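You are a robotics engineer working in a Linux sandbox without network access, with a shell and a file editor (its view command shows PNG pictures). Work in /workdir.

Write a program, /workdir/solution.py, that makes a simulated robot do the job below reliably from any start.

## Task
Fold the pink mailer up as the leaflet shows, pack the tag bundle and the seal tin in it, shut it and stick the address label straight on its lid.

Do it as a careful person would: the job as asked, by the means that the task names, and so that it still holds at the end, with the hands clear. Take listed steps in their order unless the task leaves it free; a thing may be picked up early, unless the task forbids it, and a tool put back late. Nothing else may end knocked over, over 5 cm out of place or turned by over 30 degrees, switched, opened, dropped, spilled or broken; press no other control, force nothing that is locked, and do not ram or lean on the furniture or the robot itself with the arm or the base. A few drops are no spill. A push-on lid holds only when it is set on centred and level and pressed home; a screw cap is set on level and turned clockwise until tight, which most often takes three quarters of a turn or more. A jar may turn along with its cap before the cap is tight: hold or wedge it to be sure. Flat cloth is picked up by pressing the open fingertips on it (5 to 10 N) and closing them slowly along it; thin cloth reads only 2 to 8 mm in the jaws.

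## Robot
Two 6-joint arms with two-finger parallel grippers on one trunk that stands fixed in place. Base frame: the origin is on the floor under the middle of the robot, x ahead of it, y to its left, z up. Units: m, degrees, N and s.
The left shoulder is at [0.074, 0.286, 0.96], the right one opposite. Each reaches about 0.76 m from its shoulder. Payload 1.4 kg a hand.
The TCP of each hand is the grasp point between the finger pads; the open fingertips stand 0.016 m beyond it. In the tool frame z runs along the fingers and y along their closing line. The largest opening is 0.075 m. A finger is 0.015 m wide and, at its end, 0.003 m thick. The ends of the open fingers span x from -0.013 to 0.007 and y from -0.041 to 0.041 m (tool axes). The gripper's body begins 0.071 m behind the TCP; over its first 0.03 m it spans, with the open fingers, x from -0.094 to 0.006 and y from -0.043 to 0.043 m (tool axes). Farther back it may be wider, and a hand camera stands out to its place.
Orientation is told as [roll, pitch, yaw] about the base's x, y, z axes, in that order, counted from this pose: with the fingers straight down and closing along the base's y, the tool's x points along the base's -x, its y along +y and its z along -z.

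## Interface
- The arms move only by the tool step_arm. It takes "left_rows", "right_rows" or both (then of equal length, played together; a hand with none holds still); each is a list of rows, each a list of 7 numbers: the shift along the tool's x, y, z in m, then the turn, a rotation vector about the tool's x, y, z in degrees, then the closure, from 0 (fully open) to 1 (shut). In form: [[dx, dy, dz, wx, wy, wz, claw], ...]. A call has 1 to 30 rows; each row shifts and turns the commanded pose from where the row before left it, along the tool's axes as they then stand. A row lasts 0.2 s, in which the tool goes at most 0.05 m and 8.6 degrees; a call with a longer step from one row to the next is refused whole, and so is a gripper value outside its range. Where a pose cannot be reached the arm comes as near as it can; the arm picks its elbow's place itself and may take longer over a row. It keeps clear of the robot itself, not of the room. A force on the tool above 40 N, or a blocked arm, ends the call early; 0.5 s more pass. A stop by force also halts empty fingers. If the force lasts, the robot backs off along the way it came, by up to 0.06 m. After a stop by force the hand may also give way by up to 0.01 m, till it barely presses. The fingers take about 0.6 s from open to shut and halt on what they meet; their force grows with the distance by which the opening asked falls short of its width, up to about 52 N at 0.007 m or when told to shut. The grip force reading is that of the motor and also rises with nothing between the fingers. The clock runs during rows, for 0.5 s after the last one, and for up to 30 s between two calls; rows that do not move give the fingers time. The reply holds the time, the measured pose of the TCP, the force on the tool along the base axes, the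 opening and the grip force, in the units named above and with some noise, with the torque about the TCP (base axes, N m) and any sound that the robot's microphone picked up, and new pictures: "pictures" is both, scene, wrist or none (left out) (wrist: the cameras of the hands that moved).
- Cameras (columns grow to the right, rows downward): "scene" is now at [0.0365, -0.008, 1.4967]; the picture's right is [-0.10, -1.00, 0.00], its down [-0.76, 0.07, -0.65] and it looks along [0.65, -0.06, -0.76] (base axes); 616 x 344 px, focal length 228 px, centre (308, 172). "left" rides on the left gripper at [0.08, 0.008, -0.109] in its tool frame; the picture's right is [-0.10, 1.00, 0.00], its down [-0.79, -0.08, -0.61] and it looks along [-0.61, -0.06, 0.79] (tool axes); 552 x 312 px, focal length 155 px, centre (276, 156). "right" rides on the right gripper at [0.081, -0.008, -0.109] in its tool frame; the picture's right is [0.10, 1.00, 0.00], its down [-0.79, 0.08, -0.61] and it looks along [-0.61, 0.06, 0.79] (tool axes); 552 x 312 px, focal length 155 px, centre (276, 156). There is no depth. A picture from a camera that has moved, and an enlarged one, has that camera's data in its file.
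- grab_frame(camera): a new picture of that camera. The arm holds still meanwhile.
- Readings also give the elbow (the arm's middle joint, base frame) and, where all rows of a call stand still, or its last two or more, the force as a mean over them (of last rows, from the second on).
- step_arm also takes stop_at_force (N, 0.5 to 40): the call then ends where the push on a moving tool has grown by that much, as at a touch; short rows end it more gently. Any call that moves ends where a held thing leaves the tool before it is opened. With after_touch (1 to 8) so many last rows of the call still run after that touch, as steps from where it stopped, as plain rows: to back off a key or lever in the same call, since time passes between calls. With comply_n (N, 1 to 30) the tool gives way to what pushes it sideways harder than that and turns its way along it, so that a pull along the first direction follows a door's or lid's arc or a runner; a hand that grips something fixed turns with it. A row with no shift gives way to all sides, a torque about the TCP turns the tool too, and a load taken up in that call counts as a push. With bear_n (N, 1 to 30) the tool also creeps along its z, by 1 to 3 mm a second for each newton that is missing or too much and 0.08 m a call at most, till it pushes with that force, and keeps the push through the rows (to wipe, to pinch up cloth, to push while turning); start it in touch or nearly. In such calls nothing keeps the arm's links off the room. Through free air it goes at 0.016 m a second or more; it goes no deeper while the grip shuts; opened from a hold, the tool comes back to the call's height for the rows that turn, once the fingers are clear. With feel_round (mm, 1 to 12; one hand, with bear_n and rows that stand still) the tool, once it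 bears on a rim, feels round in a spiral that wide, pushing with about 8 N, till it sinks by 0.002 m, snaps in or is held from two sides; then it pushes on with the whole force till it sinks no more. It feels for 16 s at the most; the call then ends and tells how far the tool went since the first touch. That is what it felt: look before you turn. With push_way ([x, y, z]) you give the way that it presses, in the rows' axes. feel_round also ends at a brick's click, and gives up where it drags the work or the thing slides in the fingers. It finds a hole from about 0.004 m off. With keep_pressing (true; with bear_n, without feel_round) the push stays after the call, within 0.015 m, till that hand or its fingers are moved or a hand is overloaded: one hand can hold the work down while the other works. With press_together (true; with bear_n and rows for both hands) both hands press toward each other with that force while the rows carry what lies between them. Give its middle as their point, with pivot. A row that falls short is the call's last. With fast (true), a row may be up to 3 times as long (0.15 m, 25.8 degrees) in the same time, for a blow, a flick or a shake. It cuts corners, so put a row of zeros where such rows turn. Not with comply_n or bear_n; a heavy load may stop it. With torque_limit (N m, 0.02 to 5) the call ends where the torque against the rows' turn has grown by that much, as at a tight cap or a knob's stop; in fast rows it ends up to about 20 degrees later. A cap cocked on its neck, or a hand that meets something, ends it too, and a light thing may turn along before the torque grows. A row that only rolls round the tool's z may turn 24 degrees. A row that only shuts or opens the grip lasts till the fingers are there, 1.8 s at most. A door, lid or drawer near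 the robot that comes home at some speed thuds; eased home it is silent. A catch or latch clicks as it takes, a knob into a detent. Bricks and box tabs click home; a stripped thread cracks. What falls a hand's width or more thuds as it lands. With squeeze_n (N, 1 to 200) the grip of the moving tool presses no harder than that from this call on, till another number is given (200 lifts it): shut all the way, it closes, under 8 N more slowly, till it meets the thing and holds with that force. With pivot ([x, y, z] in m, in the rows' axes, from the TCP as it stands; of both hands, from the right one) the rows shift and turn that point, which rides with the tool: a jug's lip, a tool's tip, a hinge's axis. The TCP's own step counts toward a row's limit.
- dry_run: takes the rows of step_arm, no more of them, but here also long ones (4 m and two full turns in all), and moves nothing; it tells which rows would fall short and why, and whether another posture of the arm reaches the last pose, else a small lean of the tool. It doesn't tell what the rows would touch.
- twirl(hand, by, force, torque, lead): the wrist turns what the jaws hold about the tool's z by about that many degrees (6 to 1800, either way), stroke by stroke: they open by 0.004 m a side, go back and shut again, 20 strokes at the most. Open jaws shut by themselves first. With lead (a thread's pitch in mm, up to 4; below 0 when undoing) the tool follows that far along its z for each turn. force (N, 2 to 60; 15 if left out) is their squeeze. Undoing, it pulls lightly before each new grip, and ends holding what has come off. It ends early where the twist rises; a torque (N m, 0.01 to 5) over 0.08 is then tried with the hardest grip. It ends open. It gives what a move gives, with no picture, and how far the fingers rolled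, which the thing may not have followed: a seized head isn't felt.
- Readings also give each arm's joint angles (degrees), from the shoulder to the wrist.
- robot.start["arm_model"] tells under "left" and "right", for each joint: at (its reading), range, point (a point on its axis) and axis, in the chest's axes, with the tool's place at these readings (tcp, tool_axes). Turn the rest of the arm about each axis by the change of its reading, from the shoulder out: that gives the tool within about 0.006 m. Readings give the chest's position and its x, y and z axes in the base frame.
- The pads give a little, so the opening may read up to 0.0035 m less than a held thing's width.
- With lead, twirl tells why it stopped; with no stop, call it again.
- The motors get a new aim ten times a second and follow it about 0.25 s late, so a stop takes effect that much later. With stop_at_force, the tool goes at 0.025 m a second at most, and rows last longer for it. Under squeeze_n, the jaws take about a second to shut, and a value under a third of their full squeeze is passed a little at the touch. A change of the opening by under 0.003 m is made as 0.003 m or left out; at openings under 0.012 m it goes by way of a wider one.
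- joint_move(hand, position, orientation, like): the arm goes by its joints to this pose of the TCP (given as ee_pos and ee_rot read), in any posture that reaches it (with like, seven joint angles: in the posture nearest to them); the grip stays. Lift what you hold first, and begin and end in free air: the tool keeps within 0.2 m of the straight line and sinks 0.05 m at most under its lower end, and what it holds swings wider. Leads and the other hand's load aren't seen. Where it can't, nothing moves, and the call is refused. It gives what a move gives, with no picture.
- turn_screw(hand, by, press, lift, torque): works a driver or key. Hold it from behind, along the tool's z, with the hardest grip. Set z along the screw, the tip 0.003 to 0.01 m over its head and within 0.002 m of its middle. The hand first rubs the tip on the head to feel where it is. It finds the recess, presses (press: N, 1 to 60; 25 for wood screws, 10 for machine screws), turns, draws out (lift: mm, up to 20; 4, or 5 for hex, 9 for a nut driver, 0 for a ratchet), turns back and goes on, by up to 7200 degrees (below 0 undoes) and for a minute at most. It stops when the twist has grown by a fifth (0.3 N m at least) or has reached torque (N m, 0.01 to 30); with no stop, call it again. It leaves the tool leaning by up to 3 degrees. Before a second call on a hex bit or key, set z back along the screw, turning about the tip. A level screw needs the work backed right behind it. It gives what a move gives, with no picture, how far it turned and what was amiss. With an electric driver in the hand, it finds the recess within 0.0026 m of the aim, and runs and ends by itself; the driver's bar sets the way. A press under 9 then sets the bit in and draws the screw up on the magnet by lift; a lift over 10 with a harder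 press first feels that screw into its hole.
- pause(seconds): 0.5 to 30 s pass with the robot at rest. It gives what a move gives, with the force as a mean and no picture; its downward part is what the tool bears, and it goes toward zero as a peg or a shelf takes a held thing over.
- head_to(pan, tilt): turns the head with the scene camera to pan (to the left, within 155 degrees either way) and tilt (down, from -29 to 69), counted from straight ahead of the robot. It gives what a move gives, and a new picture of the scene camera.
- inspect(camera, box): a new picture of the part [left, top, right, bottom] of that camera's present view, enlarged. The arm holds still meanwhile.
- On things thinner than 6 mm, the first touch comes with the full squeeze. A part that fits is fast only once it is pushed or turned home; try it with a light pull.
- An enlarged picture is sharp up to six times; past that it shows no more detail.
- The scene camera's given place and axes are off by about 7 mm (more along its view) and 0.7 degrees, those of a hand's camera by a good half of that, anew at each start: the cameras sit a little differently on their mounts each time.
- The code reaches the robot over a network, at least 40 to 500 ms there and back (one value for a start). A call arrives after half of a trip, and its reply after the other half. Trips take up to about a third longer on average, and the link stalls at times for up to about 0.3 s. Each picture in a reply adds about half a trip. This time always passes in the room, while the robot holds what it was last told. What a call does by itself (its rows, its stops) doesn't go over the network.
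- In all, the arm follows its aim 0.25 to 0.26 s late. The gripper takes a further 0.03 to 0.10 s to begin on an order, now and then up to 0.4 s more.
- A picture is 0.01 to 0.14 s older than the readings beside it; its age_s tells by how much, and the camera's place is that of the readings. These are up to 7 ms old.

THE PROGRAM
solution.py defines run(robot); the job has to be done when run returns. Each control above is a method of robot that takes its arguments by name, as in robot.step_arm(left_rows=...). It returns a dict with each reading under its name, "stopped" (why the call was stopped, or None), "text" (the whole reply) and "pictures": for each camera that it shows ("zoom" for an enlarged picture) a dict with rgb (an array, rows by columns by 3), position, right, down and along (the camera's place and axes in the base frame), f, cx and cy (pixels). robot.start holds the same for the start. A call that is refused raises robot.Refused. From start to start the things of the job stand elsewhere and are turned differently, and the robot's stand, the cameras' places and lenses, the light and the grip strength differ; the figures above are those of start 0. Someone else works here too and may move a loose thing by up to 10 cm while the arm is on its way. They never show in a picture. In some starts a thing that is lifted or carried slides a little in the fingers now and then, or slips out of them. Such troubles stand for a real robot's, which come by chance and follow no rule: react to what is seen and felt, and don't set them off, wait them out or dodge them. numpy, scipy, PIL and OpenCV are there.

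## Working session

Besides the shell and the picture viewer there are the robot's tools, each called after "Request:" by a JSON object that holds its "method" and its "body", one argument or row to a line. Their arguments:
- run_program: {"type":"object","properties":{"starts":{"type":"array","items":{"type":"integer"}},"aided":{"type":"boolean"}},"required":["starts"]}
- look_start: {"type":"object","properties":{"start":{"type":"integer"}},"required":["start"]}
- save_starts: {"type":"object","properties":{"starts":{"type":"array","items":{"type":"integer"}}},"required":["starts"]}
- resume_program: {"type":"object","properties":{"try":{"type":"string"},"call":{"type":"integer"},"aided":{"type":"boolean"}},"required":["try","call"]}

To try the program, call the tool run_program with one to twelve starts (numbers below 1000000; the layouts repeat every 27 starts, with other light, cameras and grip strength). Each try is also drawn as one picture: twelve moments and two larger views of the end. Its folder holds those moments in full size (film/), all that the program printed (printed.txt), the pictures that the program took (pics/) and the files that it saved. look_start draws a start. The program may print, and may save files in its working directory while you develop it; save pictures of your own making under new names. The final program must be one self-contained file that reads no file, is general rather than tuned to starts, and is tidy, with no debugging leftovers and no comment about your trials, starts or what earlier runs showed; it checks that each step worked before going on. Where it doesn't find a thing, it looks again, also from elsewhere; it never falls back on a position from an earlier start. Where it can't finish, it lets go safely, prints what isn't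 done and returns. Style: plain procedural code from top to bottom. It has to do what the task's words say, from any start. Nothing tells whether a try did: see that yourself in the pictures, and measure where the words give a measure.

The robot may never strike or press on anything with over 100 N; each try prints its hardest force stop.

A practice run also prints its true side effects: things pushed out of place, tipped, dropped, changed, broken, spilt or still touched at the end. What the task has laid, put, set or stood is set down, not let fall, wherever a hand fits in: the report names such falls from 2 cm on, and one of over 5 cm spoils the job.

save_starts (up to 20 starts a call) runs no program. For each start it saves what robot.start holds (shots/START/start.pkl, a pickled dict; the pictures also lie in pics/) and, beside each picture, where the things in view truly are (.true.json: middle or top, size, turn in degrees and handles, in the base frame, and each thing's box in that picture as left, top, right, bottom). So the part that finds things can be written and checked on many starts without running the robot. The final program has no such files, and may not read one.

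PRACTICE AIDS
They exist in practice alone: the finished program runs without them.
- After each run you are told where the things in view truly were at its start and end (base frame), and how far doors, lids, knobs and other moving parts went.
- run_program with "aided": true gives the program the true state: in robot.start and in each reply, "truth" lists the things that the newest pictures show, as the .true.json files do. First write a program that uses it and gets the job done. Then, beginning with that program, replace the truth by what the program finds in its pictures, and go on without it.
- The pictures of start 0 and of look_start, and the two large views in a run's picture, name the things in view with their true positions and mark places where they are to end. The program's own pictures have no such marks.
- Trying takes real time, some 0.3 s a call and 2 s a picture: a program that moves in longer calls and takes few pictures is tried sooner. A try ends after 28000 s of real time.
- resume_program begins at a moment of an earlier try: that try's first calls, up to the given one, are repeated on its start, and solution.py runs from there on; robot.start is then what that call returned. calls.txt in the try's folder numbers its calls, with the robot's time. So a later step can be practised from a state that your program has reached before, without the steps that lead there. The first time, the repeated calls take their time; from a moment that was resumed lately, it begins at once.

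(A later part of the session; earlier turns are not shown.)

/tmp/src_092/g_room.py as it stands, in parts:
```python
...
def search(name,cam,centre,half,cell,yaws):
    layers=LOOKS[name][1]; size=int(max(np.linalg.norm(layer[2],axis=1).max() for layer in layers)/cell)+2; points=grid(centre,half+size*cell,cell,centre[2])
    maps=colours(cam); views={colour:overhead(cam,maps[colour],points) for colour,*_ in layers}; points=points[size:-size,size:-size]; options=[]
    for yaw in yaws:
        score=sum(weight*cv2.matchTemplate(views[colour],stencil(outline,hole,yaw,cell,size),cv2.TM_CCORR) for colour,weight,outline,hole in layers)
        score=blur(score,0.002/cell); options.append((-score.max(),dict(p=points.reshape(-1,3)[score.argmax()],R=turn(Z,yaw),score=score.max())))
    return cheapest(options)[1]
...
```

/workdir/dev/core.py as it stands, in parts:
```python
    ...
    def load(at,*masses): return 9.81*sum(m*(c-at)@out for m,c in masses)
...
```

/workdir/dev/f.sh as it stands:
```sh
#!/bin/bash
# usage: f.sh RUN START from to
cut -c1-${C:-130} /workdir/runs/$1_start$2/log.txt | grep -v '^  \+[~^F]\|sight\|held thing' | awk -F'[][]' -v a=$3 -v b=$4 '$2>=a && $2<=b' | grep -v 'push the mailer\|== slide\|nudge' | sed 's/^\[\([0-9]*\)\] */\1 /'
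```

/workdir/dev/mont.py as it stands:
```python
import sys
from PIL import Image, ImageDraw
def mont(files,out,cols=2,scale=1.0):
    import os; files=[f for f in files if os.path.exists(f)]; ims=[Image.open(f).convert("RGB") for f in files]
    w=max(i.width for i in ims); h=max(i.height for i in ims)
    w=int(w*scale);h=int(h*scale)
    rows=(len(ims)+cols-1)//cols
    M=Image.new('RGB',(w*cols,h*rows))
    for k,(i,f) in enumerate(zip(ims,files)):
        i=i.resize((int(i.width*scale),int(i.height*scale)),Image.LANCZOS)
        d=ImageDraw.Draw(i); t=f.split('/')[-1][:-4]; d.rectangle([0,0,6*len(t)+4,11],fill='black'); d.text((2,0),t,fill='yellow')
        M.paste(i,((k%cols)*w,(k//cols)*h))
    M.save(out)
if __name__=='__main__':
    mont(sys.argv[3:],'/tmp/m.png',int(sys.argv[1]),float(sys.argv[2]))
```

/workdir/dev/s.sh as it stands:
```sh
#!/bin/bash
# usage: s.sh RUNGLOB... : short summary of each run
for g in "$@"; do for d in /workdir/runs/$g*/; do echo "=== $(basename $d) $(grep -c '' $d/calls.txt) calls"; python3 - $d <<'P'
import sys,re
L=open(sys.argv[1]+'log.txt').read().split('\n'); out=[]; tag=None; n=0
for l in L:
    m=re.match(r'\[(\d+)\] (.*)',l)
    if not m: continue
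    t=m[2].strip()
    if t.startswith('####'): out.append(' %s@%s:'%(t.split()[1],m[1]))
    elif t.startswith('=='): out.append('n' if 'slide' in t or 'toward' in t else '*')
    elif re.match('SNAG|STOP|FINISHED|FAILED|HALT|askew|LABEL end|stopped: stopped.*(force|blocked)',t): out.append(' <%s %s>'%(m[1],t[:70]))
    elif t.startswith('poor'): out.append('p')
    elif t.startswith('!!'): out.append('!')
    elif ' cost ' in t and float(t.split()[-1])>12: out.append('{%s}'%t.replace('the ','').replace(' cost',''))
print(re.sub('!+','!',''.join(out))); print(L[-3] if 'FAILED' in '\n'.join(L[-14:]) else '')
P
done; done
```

```bash
cd /workdir; dev/s.sh 093 | cut -c1-700; C=170 dev/f.sh 093 16 500 700
```

```text
=== 093_start0 622 calls
 ready@0: back@75:*nnn half@146:* front@163:* over@183:* bright@200:*{prop back wall 17.1} bleft@219:* lean@239:* fright@258:* fleft@277:* sleft@297:*{hold mailer 21.9} sright@348:*{hold mailer 14.8} tag@394:* sea@439:* wleft@470:* wright@488:* turn@506:*p lid@517:*p curl@539:*pp*p <621 FAILED             ^^^^^^^^^^^^^^^^^^^^^^^^^^^^^^^^^^^^^>
RuntimeError: could not tuck the lid in
=== 093_start11 392 calls
 ready@0: back@75:*n <88 stopped: stopped in row 3 (left hand): the force on the tool passed it> <88 STOP []> <88 SNAG the arms were stopped: stopped in row 3 (left hand): the force on>nnnnnn half@216:* front@232:* over@251:* bright@268:*{prop back wall 13.5} bleft@286:* lean@306:* fright@326:* fleft@344:* sleft@364:*{hold mailer 17.9}p <381 SNAG the side slipped off the finger>p*{hold mailer 59719.8} <388 SNAG found no room to hold the mailer>p <391 FAILED         ^^^^^^^^^^^^^^^^^^^^^^^^^^^^^^^^^^^^^>
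RuntimeError: could not close the left side
=== 093_start12 449 calls
 ready@0: back@76:*nnn half@151:* front@169:* over@188:* bright@207:* bleft@224:* lean@244:* fright@263:* fleft@280:* sleft@300:*{hold mailer 21.5} sright@352:*{hold mailer 12.2}*{hold mailer 12.2} <443 SNAG the side slipped off the finger> <448 FAILED        ^^^^^^^^^^^^^^^^^^^^^^^^^^^^^^^^^^^^^>
RuntimeError: could not close the right side
=== 093_start13 399 calls
 ready@0: back@77:*nn half@134:* front@151:* over@170:* bright@187:* bleft@206:* lean@226:* fright@245:* fleft@263:* sleft@281:*{hold mailer 23.1} sright@332:*{hold mailer 14.8} tag@377:*{pack tag bundle inf} <382 SNAG found no room to pack the tag bundle>*{pack tag bundle inf} <392 SNAG found no room to pack the tag bundle> <398 FAILED         ^^^^^^^^^^^^^^^^^^^^^^^^^^^^^^^^^^^^^>
RuntimeError: could not pack the tag bundle
=== 093_start15 591 calls
 ready@0: back@76:*n half@119:* front@136:* over@154:* bright@174:*{prop back wall 18.1} bleft@192:*{prop back wall 13.0}* lean@231:** fright@259:* fleft@277:* sleft@296:*{hold mailer 20.1} sright@345:*{hold mailer 13.1}! tag@392:** sea@435:* wleft@468:* wright@486:** turn@522:** lid@543:*p*p <590 FAILED              ^^^^^^^^^^^^^^^^^^^^^^^^^^^^^^^^^^^^^>
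RuntimeError: could not crease the lid
=== 093_start16 600 calls
 ready@0: back@75:*nn half@134:* front@150:* over@169:* bright@186:*{prop back wall 14.8} bleft@204:*{prop back wall 16.5} lean@221: fright@221:* fleft@239:* sleft@259:*{hold mailer 20.2} sright@311:*{hold mailer 15.3} tag@354:* sea@404:* wleft@437:* wright@455:* turn@473:** lid@495:*p curl@517:*pp*p <599 FAILED             ^^^^^^^^^^^^^^^^^^^^^^^^^^^^^^^^^^^^^>
RuntimeError: could not tuck the lid in
=== 093_start17 445 calls
 ready@0: back@75:*nnnnnn{tilt blank 25.5}! half@183:* front@199:* over@219:* bright@237:** bleft@265:* lean@285:* fright@304:* fleft@322:** sleft@351:*{hold mailer 18.7} sright@402:*{hold mailer 14.4} <418 SNAG the side slipped off the finger>*{hold mailer 14.4} <439 SNAG the side slipped off the finger> <444 FAILED        ^^^^^^^^^^^^^^^^^^^^^^^^^^^^^^^^^^^^^>
RuntimeError: could not close the right side
=== 093_start2 420 calls
 ready@0: back@75:*nnn half@146:* front@162:* over@181:* bright@198:*{prop back wall 28.9} bleft@216:* lean@235:* fright@254:* fleft@272:* sleft@292:*{hold mailer 20.5} sright@344:* <393 STOP ['right hand out of reach, approached as far as the arm can: row > <393 SNAG the arms were stopped: out of reach> <398 stopped: stopped in row 1 (left hand): the arm was blocked (arm near t> <398 STOP []> <401 STOP ['right hand out of reach, approached as far as the arm can: row > <403 STOP ['right hand out of reach, approached as far as the arm can: row >* <410 STOP ['left hand out of reach, approached as far as the arm can: row 2> <410 SNAG the arms were stopped: out of reach> <419 FAILED        ^^^^^
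RuntimeError: could not close the right side
=== 093_start21 415 calls
 ready@0: back@76:*nn! half@133:* front@151:* over@170:*{hold mailer 12.4} bright@188:* bleft@208:* lean@228:* fright@248:* fleft@266:* sleft@286:*{hold mailer 19.8} sright@337:*{hold mailer 15.5} tag@383:**{slide tag bundle 61.1} <398 SNAG found no room to slide the tag bundle>*{slide tag bundle 60.9} <408 SNAG found no room to slide the tag bundle> <414 FAILED         ^^^^^^^^^^^^^^^^^^^^^^^^^^^^^^^^^^^^^>
RuntimeError: could not pack the tag bundle
=== 093_start26 716 calls
 ready@0: back@75:*n{push mailer 17.0}nnnnp half@168:* front@186:* over@205:* bright@225:*{prop back wall 14.0} bleft@243:* lean@263:* fright@282:* fleft@300:* sleft@320:*{hold mailer 16.5} sright@370:*{hold mailer 14.8}p tag@423:*{slide tag bundle 23.6}{slide tag bundle 12.3} <488 SNAG the tag bundle is not in the jaws>* sea@522:* <613 SNAG the seal tin could not be lined up>!* <709 SNAG the seal tin could not be lined up>! <715 FAILED           ^^^^^^^^^^^^^^^^^^^^^^^^^^^^^^^^^^^^^>
RuntimeError: could not pack the seal tin
=== 093_start4 701 calls
 ready@0: back@76:*nnnp half@148:* front@166:* over@186:* bright@205:* bleft@225:*{prop back wall 30.1}** lean@275:* fright@294:* fleft@313:** sleft@342:*{hold mailer 20.6} sright@393:*{hold mailer 18.3}p! tag@439:**ppp sea@511:* <600 SNAG the seal tin could not be lined up>p* <694 SNAG the seal tin could not be lined up> <700 FAILED           ^^^^^^^^^^^^^^^^^^^^^^^^^^^^^^^^^^^^^>
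RuntimeError: could not pack the seal tin
=== 093_start7 762 calls
 ready@0:n back@158:*n half@203:* front@221:* over@240:* bright@260:* bleft@279:* lean@299:* fright@318:* fleft@336:** sleft@366:*{hold mailer 19.1} sright@422:*{hold mailer 14.8} tag@466:*{slide tag bundle 12.2} <554 SNAG the tag bundle could not be lined up>!*{pack tag bundle 12.8} sea@588:* wleft@618:* wright@636:* turn@654:* lid@663:*p curl@684:*pp*p <761 FAILED             ^^^^^^^^^^^^^^^^^^^^^^^^^^^^^^^^^^^^^>
RuntimeError: could not tuck the lid in
501 lid left lag [ 0 -1  2] push 1.0
502 peek T(380 137 751 178 t0)  front 89 lid 88 tuck 3 RFE 90 RR 91 RL 89 RG 90 LFE 90 LR 90 LL 90 LG 88
505 hold right lag [0 0 3] push 12.0
510 peek T(379 130 751 178 t0)  front 91 back 91 lid 86 tuck 72 RR 91 RG 90 LFE 90 LBE 90 LR 90 LL 90 LG 88
516 poor look 0.52 T(379 132 751 179 t0)  lid 55/61 tuck 38/29 RG 90 LG ?/94
517 look (390 125 176 t0) 0.73 T(379 132 751 179 t0)  lid 55 tuck 38 RG 90 LG ?/94
517 #### curl  t=1161 real=1971
517 == tuck the lid in
526 curl left lag [ 4 -5 -3] push 3.1
527 peek T(379 132 751 179 t0)  front 91 back 90 lid 46 tuck 144 RBE 90 RR 91 RG 90 LBE 90 LR 90 LL 90 LG 88
534 poor look 0.52 T(379 133 751 179 t0)  lid 53/60 tuck 85/79 RG 90 LG ?/94
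535 look (389 125 177 t0) 0.78 T(379 133 751 179 t0)  lid 53 tuck 85 RG 90 LG ?/95
544 tuck left lag [-2 -5  1] push 1.5
545 peek T(377 129 751 178 t0)  front 91 back 90 lid 54 tuck 93 RBE 90 RL 89 RG 90 LBE 90 LW 90 LL 90 LG 88
546 tuck left lag [-3 -3 -1] push 2.5
547 peek T(377 128 751 178 t0)  front 91 back 90 lid 53 tuck 124 RBE 90 RG 90 LBE 90 LW 90 LR 90 LL 90 LG 88
548 tuck left lag [-3 -5  0] push 2.5
549 peek T(377 128 751 178 t0)  front 91 back 90 lid 60 tuck 127 RBE 90 RR 91 RG 90 LBE 90 LR 90 LL 90 LG 88
550 tuck left lag [-4 -2  4] push 2.2
551 peek T(377 128 751 178 t0)  front 91 back 90 lid 67 tuck 117 RBE 90 RR 91 RG 90 LBE 90 LR 90 LL 90 LG 88
552 tuck left lag [-4 -4  4] push 1.8
553 peek T(377 129 751 178 t0)  front 91 back 91 lid 70 tuck 110 RBE 90 RR 91 RG 90 LBE 90 LR 90 LL 90 LG 88
554 tuck left lag [-2  0  6] push 1.0
555 peek T(379 134 751 -179 t0)  front 90 back 91 lid 75 tuck 101 RBE 90 RR 91 RG 90 LFE 90 LBE 90 LR 90 LG 88
556 tuck left lag [-2  0  6] push 2.0
557 peek T(378 134 751 -179 t0)  front 90 back 91 lid 83 tuck 96 RFE 90 RBE 90 RG 90 LFE 90 LBE 90 LR 90 LG 88
558 tuck left lag [-2  1  6] push 4.0
559 peek T(378 134 751 -179 t0)  front 89 back 91 lid 91 tuck 88 RFE 90 RBE 90 RG 90 LFE 90 LBE 90 LR 90 LG 88
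560 tuck left lag [-2  2  6] push 10.0
561 peek T(378 134 751 -179 t0)  front 89 back 91 lid 91 tuck 88 RFE 90 RBE 90 RG 90 LFE 90 LBE 90 LR 90 LG 88
566 poor look 0.52 T(378 134 751 -179 t0)  lid 81 tuck 97/78 RG 90 LG ?/95
567 look (389 127 178 t0) 0.71 T(378 134 751 -179 t0)  lid 81 tuck 97/81 RG 90 LG ?/95
567 == tuck the lid in
576 tuck left lag [-1 -7  1] push 1.5
577 peek T(378 134 751 -179 t0)  front 89 back 91 lid 81 tuck 97 RBE 90 RL 89 LBE 90 LW 90 LR 90 LL 90 LG 88
578 tuck left lag [  0 -11  -2] push 2.5
579 peek T(378 134 751 -179 t0)  front 89 back 91 lid 81 tuck 97 RBE 90 RR 91 LBE 90 LW 90 LR 90 LL 90 LG 88
580 tuck left lag [-2 -9  0] push 2.5
581 peek T(378 134 751 -179 t0)  front 89 back 91 lid 81 tuck 97 RBE 90 RR 91 RG 90 LBE 90 LR 90 LL 90 LG 88
582 tuck left lag [-2 -7  1] push 2.2
583 peek T(378 134 751 -179 t0)  front 89 back 91 lid 81 tuck 97 RBE 90 RR 91 RG 90 LBE 90 LR 90 LL 90 LG 88
584 tuck left lag [-2 -7  2] push 1.8
585 peek T(378 136 751 -179 t0)  front 89 back 91 lid 85 tuck 94 RBE 90 RR 91 RG 90 LFE 90 LBE 90 LR 90 LG 88
586 tuck left lag [-2 -2  5] push 1.0
587 peek T(382 153 751 -174 t0)  front 89 back 91 lid 89 tuck 90 RFE 90 RBE 90 RR 91 RG 90 LFE 90 LR 90 LG 88
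588 tuck left lag [-1 -2 -7] push 2.0
589 peek T(382 153 751 -174 t0)  front 89 back 91 lid 91 tuck 89 RFE 90 RBE 90 RR 91 RG 90 LFE 90 LR 90 LG 88
590 tuck left lag [ -1  -2 -15] push 4.0
591 peek T(382 152 751 -174 t0)  front 89 back 91 lid 91 tuck 88 RFE 90 RBE 90 RR 91 RG 90 LFE 90 LR 90 LG 88
592 tuck left lag [ -1  -1 -15] push 10.0
593 peek T(382 152 751 -174 t0)  front 89 back 91 lid 92 tuck 88 RFE 90 RBE 90 RR 91 RG 90 LFE 90 LR 90 LG 88
598 poor look 0.58 T(382 154 751 -173 t0)  lid 82 tuck 97/81 RG 90 LG ?/95
599 look (394 147 -175 t0) 0.72 T(382 154 751 -173 t0)  lid 82 tuck 97 RG 90 LG ?/95
599 FAILED             ^^^^^^^^^^^^^^^^^^^^^^^^^^^^^^^^^^^^^
```

```bash
cd /workdir; ls runs/093_start16/v5[3-9]*; ls runs/093_start0/v5[1-9]*; C=170 dev/f.sh 093 0 515 600
```

```text
runs/093_start16/v535_086_look.jpg
runs/093_start16/v545_087_peek.jpg
runs/093_start16/v547_088_peek.jpg
runs/093_start16/v549_089_peek.jpg
runs/093_start16/v551_090_peek.jpg
runs/093_start16/v553_091_peek.jpg
runs/093_start16/v555_092_peek.jpg
runs/093_start16/v557_093_peek.jpg
runs/093_start16/v559_094_peek.jpg
runs/093_start16/v561_095_peek.jpg
runs/093_start16/v567_096_look.jpg
runs/093_start16/v577_097_peek.jpg
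runs/093_start16/v579_098_peek.jpg
runs/093_start16/v581_099_peek.jpg
runs/093_start16/v583_100_peek.jpg
runs/093_start16/v585_101_peek.jpg
runs/093_start16/v587_102_peek.jpg
runs/093_start16/v589_103_peek.jpg
runs/093_start16/v591_104_peek.jpg
runs/093_start16/v593_105_peek.jpg
runs/093_start16/v599_106_look.jpg
runs/093_start0/v517_075_look.jpg
runs/093_start0/v522_076_peek.jpg
runs/093_start0/v532_077_peek.jpg
runs/093_start0/v539_078_look.jpg
runs/093_start0/v549_079_peek.jpg
runs/093_start0/v557_080_look.jpg
runs/093_start0/v567_081_peek.jpg
runs/093_start0/v569_082_peek.jpg
runs/093_start0/v571_083_peek.jpg
runs/093_start0/v573_084_peek.jpg
runs/093_start0/v575_085_peek.jpg
runs/093_start0/v577_086_peek.jpg
runs/093_start0/v579_087_peek.jpg
runs/093_start0/v581_088_peek.jpg
runs/093_start0/v583_089_peek.jpg
runs/093_start0/v589_090_look.jpg
runs/093_start0/v599_091_peek.jpg
516 poor look 0.62 T(390 125 751 175 t0)  lid ?/-10 RG 90 LG ?/93
517 look (393 131 176 t0) 0.63 T(390 125 751 175 t0)  lid ?/-10 RG 90 LG ?/94
517 #### lid  t=1149 real=1941
517 == crease the lid
521 lid left lag [ 0 -1  2] push 1.0
522 peek T(382 97 776 172 t27)  front 89 lid 79 tuck 4 RFE 90 RR 90 RL 90 RG 90 LFE 90 LR 90 LL 90 LG 90
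527 hold right lag [ 1 -5  2] push 12.0
532 peek T(378 111 751 170 t0)  front 91 back 91 lid 86 tuck 71 RFE 90 LFE 90 LBE 90 LW 90 LR 90 LL 90 LG 90
538 poor look 0.61 T(380 114 751 171 t0)  lid 55/60 tuck 37/26 RG 90 LG ?/94
539 look (384 119 172 t0) 0.76 T(380 114 751 171 t0)  lid 55 tuck 37 RG 90 LG ?/94
539 #### curl  t=1202 real=2040
539 == tuck the lid in
548 curl left lag [ 1 -6 -3] push 3.1
549 peek T(379 113 751 171 t0)  front 91 back 90 lid 47 tuck 143 RBE 90 RR 90 RG 90 LBE 90 LR 90 LL 90 LG 90
556 poor look 0.61 T(379 113 751 171 t0)  lid 54 tuck 84/80 RG 90 LG ?/94
557 look (383 118 172 t0) 0.81 T(379 113 751 171 t0)  lid 54 tuck 84 RG 90 LG ?/95
566 tuck left lag [ 1 -6 -1] push 1.5
567 peek T(379 112 751 170 t0)  front 91 back 90 lid 53 tuck 98 RBE 90 RL 90 RG 90 LBE 90 LW 90 LL 90 LG 90
568 tuck left lag [ 0 -5 -1] push 2.5
569 peek T(379 112 751 170 t0)  front 91 back 90 lid 54 tuck 134 RBE 90 RG 90 LBE 90 LW 90 LR 90 LL 90 LG 90
570 tuck left lag [ 0 -7 -2] push 2.5
571 peek T(379 112 751 170 t0)  front 91 back 90 lid 56 tuck 132 RBE 90 RR 90 RG 90 LBE 90 LR 90 LL 90 LG 90
572 tuck left lag [-1 -5  0] push 2.2
573 peek T(379 112 751 170 t0)  front 91 back 90 lid 61 tuck 124 RBE 90 RR 90 RG 90 LBE 90 LR 90 LL 90 LG 90
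574 tuck left lag [-2 -7  1] push 1.8
575 peek T(379 114 751 170 t0)  front 91 back 91 lid 68 tuck 123 RBE 90 RR 90 RG 90 LBE 90 LR 90 LL 90 LG 90
576 tuck left lag [-1 -2  4] push 1.0
577 peek T(381 118 751 172 t0)  front 90 back 91 lid 75 tuck 102 RBE 90 RR 90 RG 90 LFE 90 LBE 90 LR 90 LG 90
578 tuck left lag [ 0 -3  3] push 2.0
579 peek T(381 118 751 172 t0)  front 90 back 91 lid 82 tuck 97 RFE 90 RBE 90 RG 90 LFE 90 LBE 90 LR 90 LG 90
580 tuck left lag [ 0 -3 -6] push 4.0
581 peek T(381 118 751 172 t0)  front 90 back 91 lid 82 tuck 97 RFE 90 RBE 90 RG 90 LFE 90 LBE 90 LR 90 LG 90
582 tuck left lag [ 0 -3 -5] push 10.0
583 peek T(381 118 751 172 t0)  front 90 back 91 lid 82 tuck 97 RFE 90 RBE 90 RG 90 LFE 90 LBE 90 LR 90 LG 90
588 poor look 0.62 T(381 118 751 172 t0)  lid 82 tuck 96/78 RG 90 LG ?/95
589 look (385 123 173 t0) 0.74 T(381 118 751 172 t0)  lid 82 tuck 96/79 RG 90 LG ?/95
589 == tuck the lid in
598 tuck left lag [ 0 -5  2] push 1.5
599 peek T(380 116 751 172 t0)  front 90 back 91 lid 67 tuck 104 RBE 90 RL 90 RG 90 LBE 90 LW 90 LL 90 LG 90
600 tuck left lag [ 0 10  0] push 2.5
```

```bash
cd /workdir; grep -n "####" runs/088_start9/log.txt | tail -8; C=170 dev/f.sh 088 9 0 2000 | grep -A70 "#### lid" | cut -c1-150; cat runs/088_start9/printed.txt | tail -5; grep -i "sound" runs/093_start16/log.txt
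```

```text
177:[438] #### sea  t=1009 real=1441
197:[470] #### wleft  t=1076 real=1505
205:[488] #### wright  t=1126 real=1591
213:[506] #### turn  t=1176 real=1684
218:[517] #### lid  t=1202 real=1718
226:[539] #### curl  t=1256 real=1796
252:[587] #### label  t=1351 real=1908
276:[631] #### press  t=1441 real=2039
517 #### lid  t=1202 real=1718
517 == crease the lid
522 lid left lag [ 0 -1  1] push 1.0
523 peek T(393 136 751 177 t0)  front 89 lid 87 tuck 4 RFE 90 RR 88 RL 92 RG 89 LFE 90 LR 88 LL 92 LG 93
527 hold right lag [ 0 -1  2] push 12.0
532 peek T(393 129 751 177 t0)  front 92 back 91 lid 86 tuck 73 RR 88 RG 89 LFE 90 LBE 90 LR 88 LL 92 LG 93
538 poor look 0.56 T(392 131 751 177 t0)  lid 55/60 tuck 38/30 RG 89/96 LG 93/98
539 look (390 126 177 t0) 0.67 T(392 131 751 177 t0)  lid 55 tuck 38 RG 89/96 LG 93/98
539 #### curl  t=1256 real=1796
539 == tuck the lid in
547 curl left lag [ 0 -6 -3] push 3.1
548 peek T(392 130 751 177 t0)  front 91 back 90 lid 45 tuck 145 RBE 90 RR 88 RG 89 LBE 90 LR 88 LL 92 LG 93
555 poor look 0.59 T(392 130 751 177 t0)  lid 52/56 tuck 86/81 RG 89/94 LG 93/98
556 look (390 125 177 t0) 0.75 T(392 130 751 177 t0)  lid 52 tuck 86 RG 89 LG 93/99
564 tuck left lag [-1 -5 -2] push 1.5
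565 peek T(391 130 751 178 t0)  front 91 back 90 lid 51 tuck 99 RBE 90 RL 92 RG 89 LBE 90 LW 90 LL 92 LG 93
566 tuck left lag [-1 -3 -2] push 2.5
567 peek T(391 130 751 178 t0)  front 91 back 90 lid 51 tuck 133 RBE 90 RG 89 LBE 90 LW 90 LR 88 LL 92 LG 93
568 tuck left lag [-2 -6 -1] push 2.5
569 peek T(391 130 751 178 t0)  front 91 back 90 lid 52 tuck 130 RBE 90 RR 88 RG 89 LBE 90 LR 88 LL 92 LG 93
570 tuck left lag [-2 -5 -1] push 2.2
571 peek T(391 130 751 178 t0)  front 91 back 90 lid 57 tuck 125 RBE 90 RR 88 RG 89 LBE 90 LR 88 LL 92 LG 93
572 tuck left lag [-2 -4  0] push 1.8
573 peek T(392 131 751 178 t0)  front 91 back 91 lid 66 tuck 120 RBE 90 RR 88 RG 89 LBE 90 LR 88 LL 92 LG 93
574 tuck left lag [-2 -1  2] push 1.0
575 peek T(392 134 751 179 t0)  front 90 back 91 lid 72 tuck 103 RBE 90 RR 88 RG 89 LFE 90 LBE 90 LR 88 LG 93
576 tuck left lag [-2  0  3] push 2.0
577 peek T(392 134 751 179 t0)  front 90 back 91 lid 81 tuck 98 RFE 90 RBE 90 RG 89 LFE 90 LBE 90 LR 88 LG 93
578 tuck left lag [-2  2  6] push 4.0
579 peek T(392 134 751 179 t0)  front 90 back 91 lid 91 tuck 88 RFE 90 RBE 90 RG 89 LFE 90 LBE 90 LR 88 LG 93
580 tuck left lag [-2  2  7] push 10.0
581 peek T(392 134 751 179 t0)  front 89 back 91 lid 91 tuck 89 RFE 90 RBE 90 RG 89 LFE 90 LBE 90 LR 88 LG 93
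586 poor look 0.64 T(392 134 751 179 t0)  lid 91 tuck 89/96 RG 89 LG ?/99
587 look (390 129 179 t0) 0.64 T(392 134 751 179 t0)  lid 91 tuck 89/96 RG 89 LG ?/99
587 #### label  t=1351 real=1908
588 == stick the label on
597 label here 3.4 there inf None
597 take the label cost 3.4
597 pinch right [-40   0   1] [ 0.157  0.893 -0.423]
607 pinch right lag [ 0 -4  1] push 0.0
608 opening 0.0
609 pinch T(392 134 751 179 t0)  back 91 LBE 90
611 poor look 0.63 T(392 134 751 179 t0)  lid ?/94 tuck ?/96 RG ?/78 LG ?/99
611 look (390 129 179 t0) 0.63 T(392 134 751 179 t0)  lid ?/94 tuck ?/96 RG ?/78 LG ?/99
611 lay the label cost 2.3
611 pin the label down cost 0.0
616 LABEL held [ 19. -12. 101.] yaw -7.0 tilt 39 [0.82, 0.884]
617 lay right lag [  3   6 -12] push 0.0
618 LABEL laid [14. -4. 68.] yaw -5.0 tilt 17 [0.806, 0.833]
623 hold left lag [1 1 0] push 10.0
629 poor look 0.63 T(393 134 751 179 t0)  lid 91 tuck 88/96 RG 89/78 LG ?/99
630 look (390 128 179 t0) 0.63 T(393 134 751 179 t0)  lid 91 tuck 88/96 RG 89/78 LG ?/99
631 #### press  t=1441 real=2039
632 press the label on cost 0.0
644 poor look 0.63 T(393 134 751 179 t0)  lid 91 tuck 89/96 RG 89/78 LG ?/99
645 look (390 128 179 t0) 0.63 T(393 134 751 179 t0)  lid 91 tuck 89/96 RG 89/78 LG ?/99
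646 askew 1.6726310209920427
647 LABEL end [17. -1. 57.] yaw -3.0 tilt 2 [0.806, 0.81]
647 FINISHED real=2093
[300]   SOUND heard: click, click
[344]   SOUND heard: click, click
```

```bash
cd /workdir; python3 dev/mont.py 3 0.8 runs/093_start16/v557* runs/093_start16/v561* runs/093_start16/v567* runs/093_start16/v589* runs/093_start16/v593* runs/093_start16/v599*; cat src/l_label.py
```

```text
#= The label
# Pinches of the label's free end: the side they come from, their lean in the label's plane, their roll.
PINCHES=np.array([(side,lean,roll) for side in (-90,-65,-40,-20,0,20,40,65,90) for lean in range(-30,31,10) for roll in (1,-1) if abs(side)==90 or not lean])
def pinch_poses(label,tilt):
    """Fingertips and tool axes of all pinches, with the fingers this far from straight down."""
    side,lean,roll=PINCHES.T; places=np.c_[np.interp(side,[-90,-40,40,90],[-19,-13,13,19]),np.interp(abs(side),[0,40,90],[-32,-33,-36])-abs(lean)/7,0*side]/1000
    axes=Rotation.from_euler('ZXY',np.c_[side,0*side+tilt,lean],degrees=True).as_matrix()@DOWN
    return placed(label,places),label['R']@axes*np.c_[roll,roll,abs(roll)][:,None]
def pinch_costs(hand,tips,axes,claw,things):
    ends=(tips,tips-0.04*axes[:,:,2],tips+0.08*Z)
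    return np.max([trouble(hand,end,axes,claw,things,0.006)+shortfall(gap(hand,end,axes,claw,things,False),0.02) for end in ends],0)
def takings(hand):
    """For each pinch, what it costs to take the label off the feeder, and the stance."""
    things=np.r_[S['fixed'],S['feeder'],thick(placed(S['label'],block(range(-48,49,6),[-24],[-4])),0.001)]; options=[]
    for tilt in (75,65,55,45):
        tips,axes=pinch_poses(S['label'],tilt); costs=pinch_costs(hand,tips,axes,0.55,things)+((75-tilt)/15)**2+abs(PINCHES[:,1])/15+abs(PINCHES[:,0])/90
        options.append([(cost,(tip,R,0.55)) for cost,tip,R in zip(costs,tips,axes)])
    return [cheapest(column) for column in zip(*options)]
def label_place(box,yaw=0): return dict(p=spot(box,'base',20,0,58),R=box['R']@turn(Z,yaw))
def layings(hand,box):
    """For each pinch, what it costs to lay the label on the lid, the stance, and the label's place."""
    finger=FINGER[:12]; things=thinned(S['room']); options=[]
    for yaw,tilt in [(yaw,tilt) for yaw in (0,180) for tilt in (72,64,56,48)]:
        place=label_place(box,yaw); tips,axes=pinch_poses(place,tilt); height=0.001-(np.r_[finger,finger*[1,-1,1]]@axes[:,2].T).min(0); tips=tips+height[:,None]*Z
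        costs=pinch_costs(hand,tips,axes,1,things)+((72-tilt)/12)**2+(height/0.005)**2
        options.append([(cost,((tip,R,1),place)) for cost,tip,R in zip(costs,tips,axes)])
    return [cheapest(column) for column in zip(*options)]
def plan_label(box,taken):
    return cheapest([(a[0]+b[0],(hand,k,a[1])) for hand in HANDS for k,(a,b) in enumerate(zip(taken[hand],layings(hand,box)))])
def present_lid(taken):
    """Push the shut mailer round, if the hand that can take the label cannot lay it where it stands."""
    box=S['box']; now=plan_label(box,taken)[0]; options=[]
    for x,swing in [(x,swing) for x in (0.39,0.44) for swing in range(-60,61,20)] if now>6 else ():
        state=station(x,0.11,heading(box['R'])+swing); options.append((plan_label(state,taken)[0]+abs(swing)/25+15*np.linalg.norm(state['p']-box['p']),state))
    cost,state=cheapest(options); log('label here %.1f there %.1f'%(now,cost),state and (state['p'],heading(state['R'])))
    if cost+2<now:
        goal=planar(state['p']),planar(state['R'][:,0]),(0.02,0.02,0.12)
        insist('turn the lid toward the label',lambda:off_goal(goal)[0]<1.2 or plan_label(S['box'],taken)[0]<cost,nudge,goal,tries=8)
def take_label(hand,stance):
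    """Pinch the label's free end and peel it off the feeder."""
    before=S['label']; front=drawn_back(stance,0.04); travel(hand,lifted_by(front,0.06)); settle(hand)
    seen=locate('label',seen_by(hand),before['p'],0.04); log_sight('address label',seen_by(hand),seen)
    if seen['score']<0.7 or np.linalg.norm(seen['p']-before['p'])>0.02: raise RuntimeError('the label was not where it had been seen')
    go(hand,[front,drawn_back(stance,0.025)]); settle(hand,2); go(hand,stance,step=0.005); log_lag(hand,'pinch'); go(hand,(None,None,1),hold=4); log('opening',opening(hand))
    log_picture(snapshot(before['p'],0.09),'pinch')
    if opening(hand)>0.0015: raise RuntimeError('the jaws caught the feeder')
    S[hand]['load']=stance; go(hand,[lifted_by(stance,height,1) for height in (0.03,0.1)],step=0.006)
def laying(stance,place):
    """The way down on which the label's drooping far end, once it touches, stays where it belongs."""
    tip,R,_=stance; far=(placed(place,0.04*Y)-tip)*[1,1,0]; length=np.linalg.norm(far); droop=length*min(0.8,abs(R[2,2])+0.1)
    return [(tip+height*Z+far*(1-np.sqrt(1-(min(height,droop)/length)**2)),R,1) for height in (0.09,droop+0.015,*np.linspace(droop,0,5))]
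def lay_label(hand,pinch):
    """Lay the label on the lid; the other hand pins it down while the fingers draw off its glue."""
    other=OTHER[hand]; look(); stance,place=affordable(layings(hand,S['box'])[pinch],'lay the label',40); way=laying(stance,place); tip,R,_=stance
    points=placed(place,block([0],(10,20,0),[0])); pinning=affordable(plan_press(other,points,np.r_[sweep(hand,[stance,drawn_back(stance,0.04)]),S['room']]),'pin the label down',40)
    travel(hand,way[0],0.08); go(hand,way[1]); settle(hand,2)
    if locate('label',snapshot(S['label']['p'],0.13),S['label']['p'],0.02)['score']>1: S[hand]['load']=None; raise RuntimeError('the label stayed on the feeder')
    log_label('held'); go(hand,way[2:],step=0.005,hold=1); log_lag(hand,'lay'); log_label('laid'); S[hand]['load']=None
    hold(other,pinning,10,0.015); go(hand,(tip+0.002*Z,R,0.88),hold=3)
    go(hand,[(tip-back*R[:,2]+up*Z,R,0.88) for back,up in ((0.024,0.008),(0.035,0.06))],step=0.005); park(hand); go(other,[pinning,lifted_by(pinning,0.04)])
def stick_label():
    if not overlook('label'): raise RuntimeError('the label was not on the feeder')
    park(); taken={hand:takings(hand) for hand in HANDS}; present_lid(taken)
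    hand,pinch,stance=affordable(plan_label(S['box'],taken),'take the label',40); log('pinch',hand,PINCHES[pinch],stance[1][:,2]); take_label(hand,stance); lay_label(hand,pinch)
def label_on_lid():
    place=label_place(S['box']); cam=snapshot(place['p'],0.12); label=locate('stuck label',cam,place['p'],0.04); log_sight('address label',cam,label)
    return label if label['score']>0.6 else None
def press_label():
    """Press the label on all over, from its middle outward."""
    label=label_on_lid(); points=sorted(placed(label,block((-20,0,20),(-33,-11,11,33),[0])),key=lambda point:np.linalg.norm(point-label['p']))
    hand,(tip,R,_)=affordable(cheapest([(cost,(hand,stance)) for hand in HANDS for cost,stance in [plan_press(hand,[label['p']],S['room'],(0,18))]]),'press the label on')
    stances=[(point+tip-label['p'],R,1) for point in points]; hover(hand,stances[0],0.015)
    go(hand,[stage for stance in stances for stage in (lifted_by(stance,0.012),stance,(*stance,-8*Z),(*stance,-8*Z),(*stance,-8*Z),stance,lifted_by(stance,0.012))],step=0.012); back_off(hand); park()
def label_up():
    step('label',insist,'stick the label on',label_on_lid,stick_label); step('press',press_label); look('lid'); label=label_on_lid()
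    if not label or S['box']['lid']<83: raise RuntimeError('the mailer did not stay shut and labelled')
    askew=abs(wrapped(heading(label['R'])-heading(S['box']['R']),180)); log('askew',askew); log_label('end')
    if askew>6: print('The label is %.0f degrees askew.'%askew)
```

View /tmp/m.png

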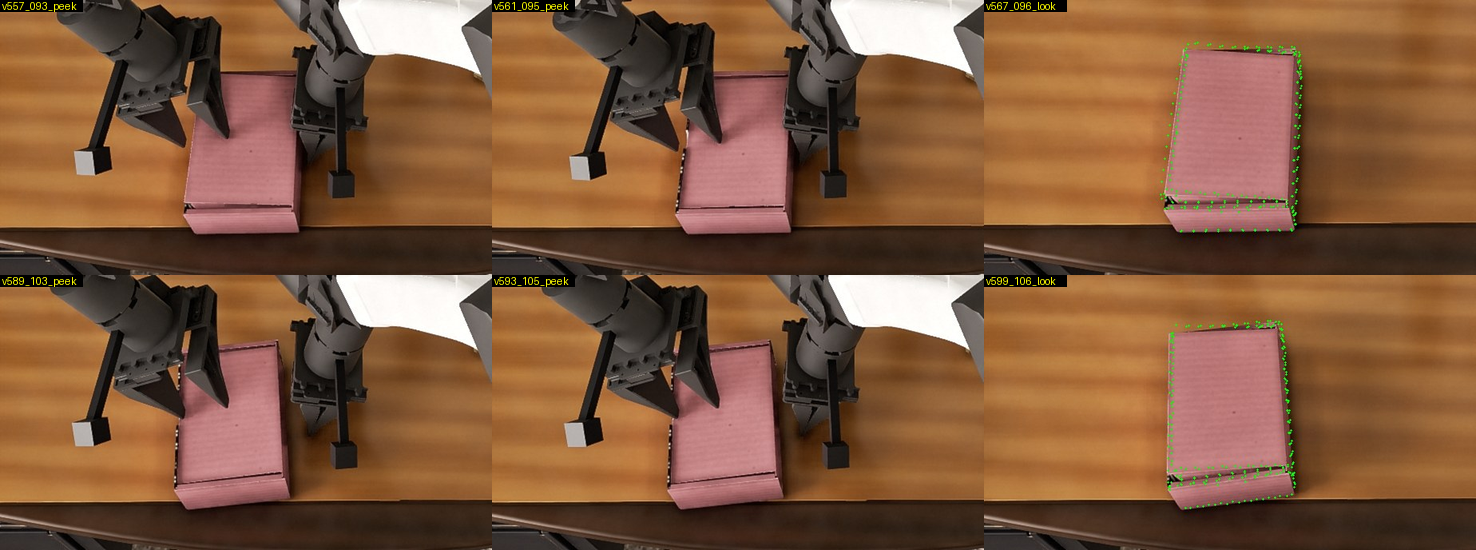

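```bash
cd /workdir; for f in runs/*/log.txt; do python3 - $f <<'P'
import sys,re
L=open(sys.argv[1]).read().split('\n')
for i,l in enumerate(L):
    m=re.search(r'lid (9[0-3]|89) tuck (8[5-9]|9[0-3])',l)
    if m and 'look' not in l:
        nx=[x for x in L[i+1:i+6] if re.search(r'lid \d',x)]
        if nx and 'look' in nx[0]: print(sys.argv[1][5:-8],re.sub(r' (RFE|LFE|RBE|LBE|RR|LR|RL|LL|LW|RW) \d+','',l)[-62:],'->',nx[0][-50:], [x for x in L[i-6:i+4] if 'SOUND' in x])
P
done; grep -n "SOUND" runs/088_start9/log.txt; ls runs | tail -60 | tr '\n' ' '
```

```text
082_start0  T(389 126 751 175 t0)  front 90 back 91 lid 92 tuck 88 RG 100 -> 25 751 175 t0)  lid 92 tuck 88 RG 100/115 LG ?/102 []
088_start9 2 134 751 179 t0)  front 89 back 91 lid 91 tuck 89 RG 89 LG 93 -> 2 134 751 179 t0)  lid 91 tuck 89/96 RG 89 LG ?/99 []
090_start1 0 146 751 179 t0)  front 84 back 91 lid 91 tuck 89 RG 89 LG 91 -> 51 179 t0)  lid 70/74 tuck 98/85 RG 88/107 LG ?/99 []
090_start1 0 149 751 179 t0)  front 84 back 91 lid 91 tuck 89 RG 89 LG 91 -> 1 180 t0)  lid 71/75 tuck 98/84 RG 88/107 LG 91/99 []
090_start1  154 751 -178 t0)  front 84 back 91 lid 91 tuck 89 RG 89 LG 91 ->  -178 t0)  lid 73/77 tuck 98/83 RG 89/108 LG 91/99 []
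093_start16  134 751 -179 t0)  front 89 back 91 lid 91 tuck 88 RG 90 LG 88 ->  134 751 -179 t0)  lid 81 tuck 97/78 RG 90 LG ?/95 []
093_start16  152 751 -174 t0)  front 89 back 91 lid 92 tuck 88 RG 90 LG 88 ->  154 751 -173 t0)  lid 82 tuck 97/81 RG 90 LG ?/95 []
121:[332]   SOUND heard: click, click
138:[377]   SOUND heard: click, click
080_start0 081_start0 082_start0 083_start1 083_start2 083_start3 083_start4 084_start3 085_start2 086_start0 087_start0 088_start1 088_start10 088_start2 088_start3 088_start4 088_start5 088_start6 088_start7 088_start8 088_start9 089_start1 089_start10 089_start11 089_start2 089_start3 089_start4 089_start5 089_start6 089_start7 089_start8 090_start1 090_start10 090_start2 090_start3 090_start5 090_start6 090_start7 090_start8 091_start1 092_start11 092_start12 092_start13 092_start15 092_start17 092_start2 092_start4 092_start7 093_start0 093_start11 093_start12 093_start13 093_start15 093_start16 093_start17 093_start2 093_start21 093_start26 093_start4 093_start7 
```

```bash
cd /workdir; python3 - <<'P'
import json,glob
f=sorted(glob.glob('shots/0/pics/*scene*.true.json')+glob.glob('shots/0/*.true.json'))
print(f)
j=json.load(open(f[0]))
T=j if isinstance(j,list) else j.get('things',j)
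for t in T:
    if 'mailer' in t['name'] and any(k in t['name'] for k in ('lid','tuck')) or t['name']=='pink mailer': print(t)
P
grep -n "\[56[0-6]\]" runs/093_start16/raw.txt | cut -c1-250; ls /tmp/*leaf* runs/*/*leaf* 2>/dev/null | head
```

```text
['shots/0/pics/000_scene.true.json']
{'name': 'pink mailer', 'centre': [0.428, 0.124, 0.751], 'size': [0.171, 0.112, 0.002], 'yaw': -103.0, 'tilt': 0, 'foot_top_z': [0.75, 0.752], 'box': [233, 216, 288, 243]}
560:[560] F [11, 9] step_arm []
561:[561] F [] inspect ['3.44 times; it has an f, cx and cy of its own']
562:[562] F [5, 9] step_arm []
563:[563] F [2, 5] step_arm []
564:[564] F [3, 2] step_arm []
565:[565] F [2, 3] step_arm []
566:[566] F [] inspect ['3.87 times; it has an f, cx and cy of its own']
runs/062_start0/v353_01_leaf.jpg
```

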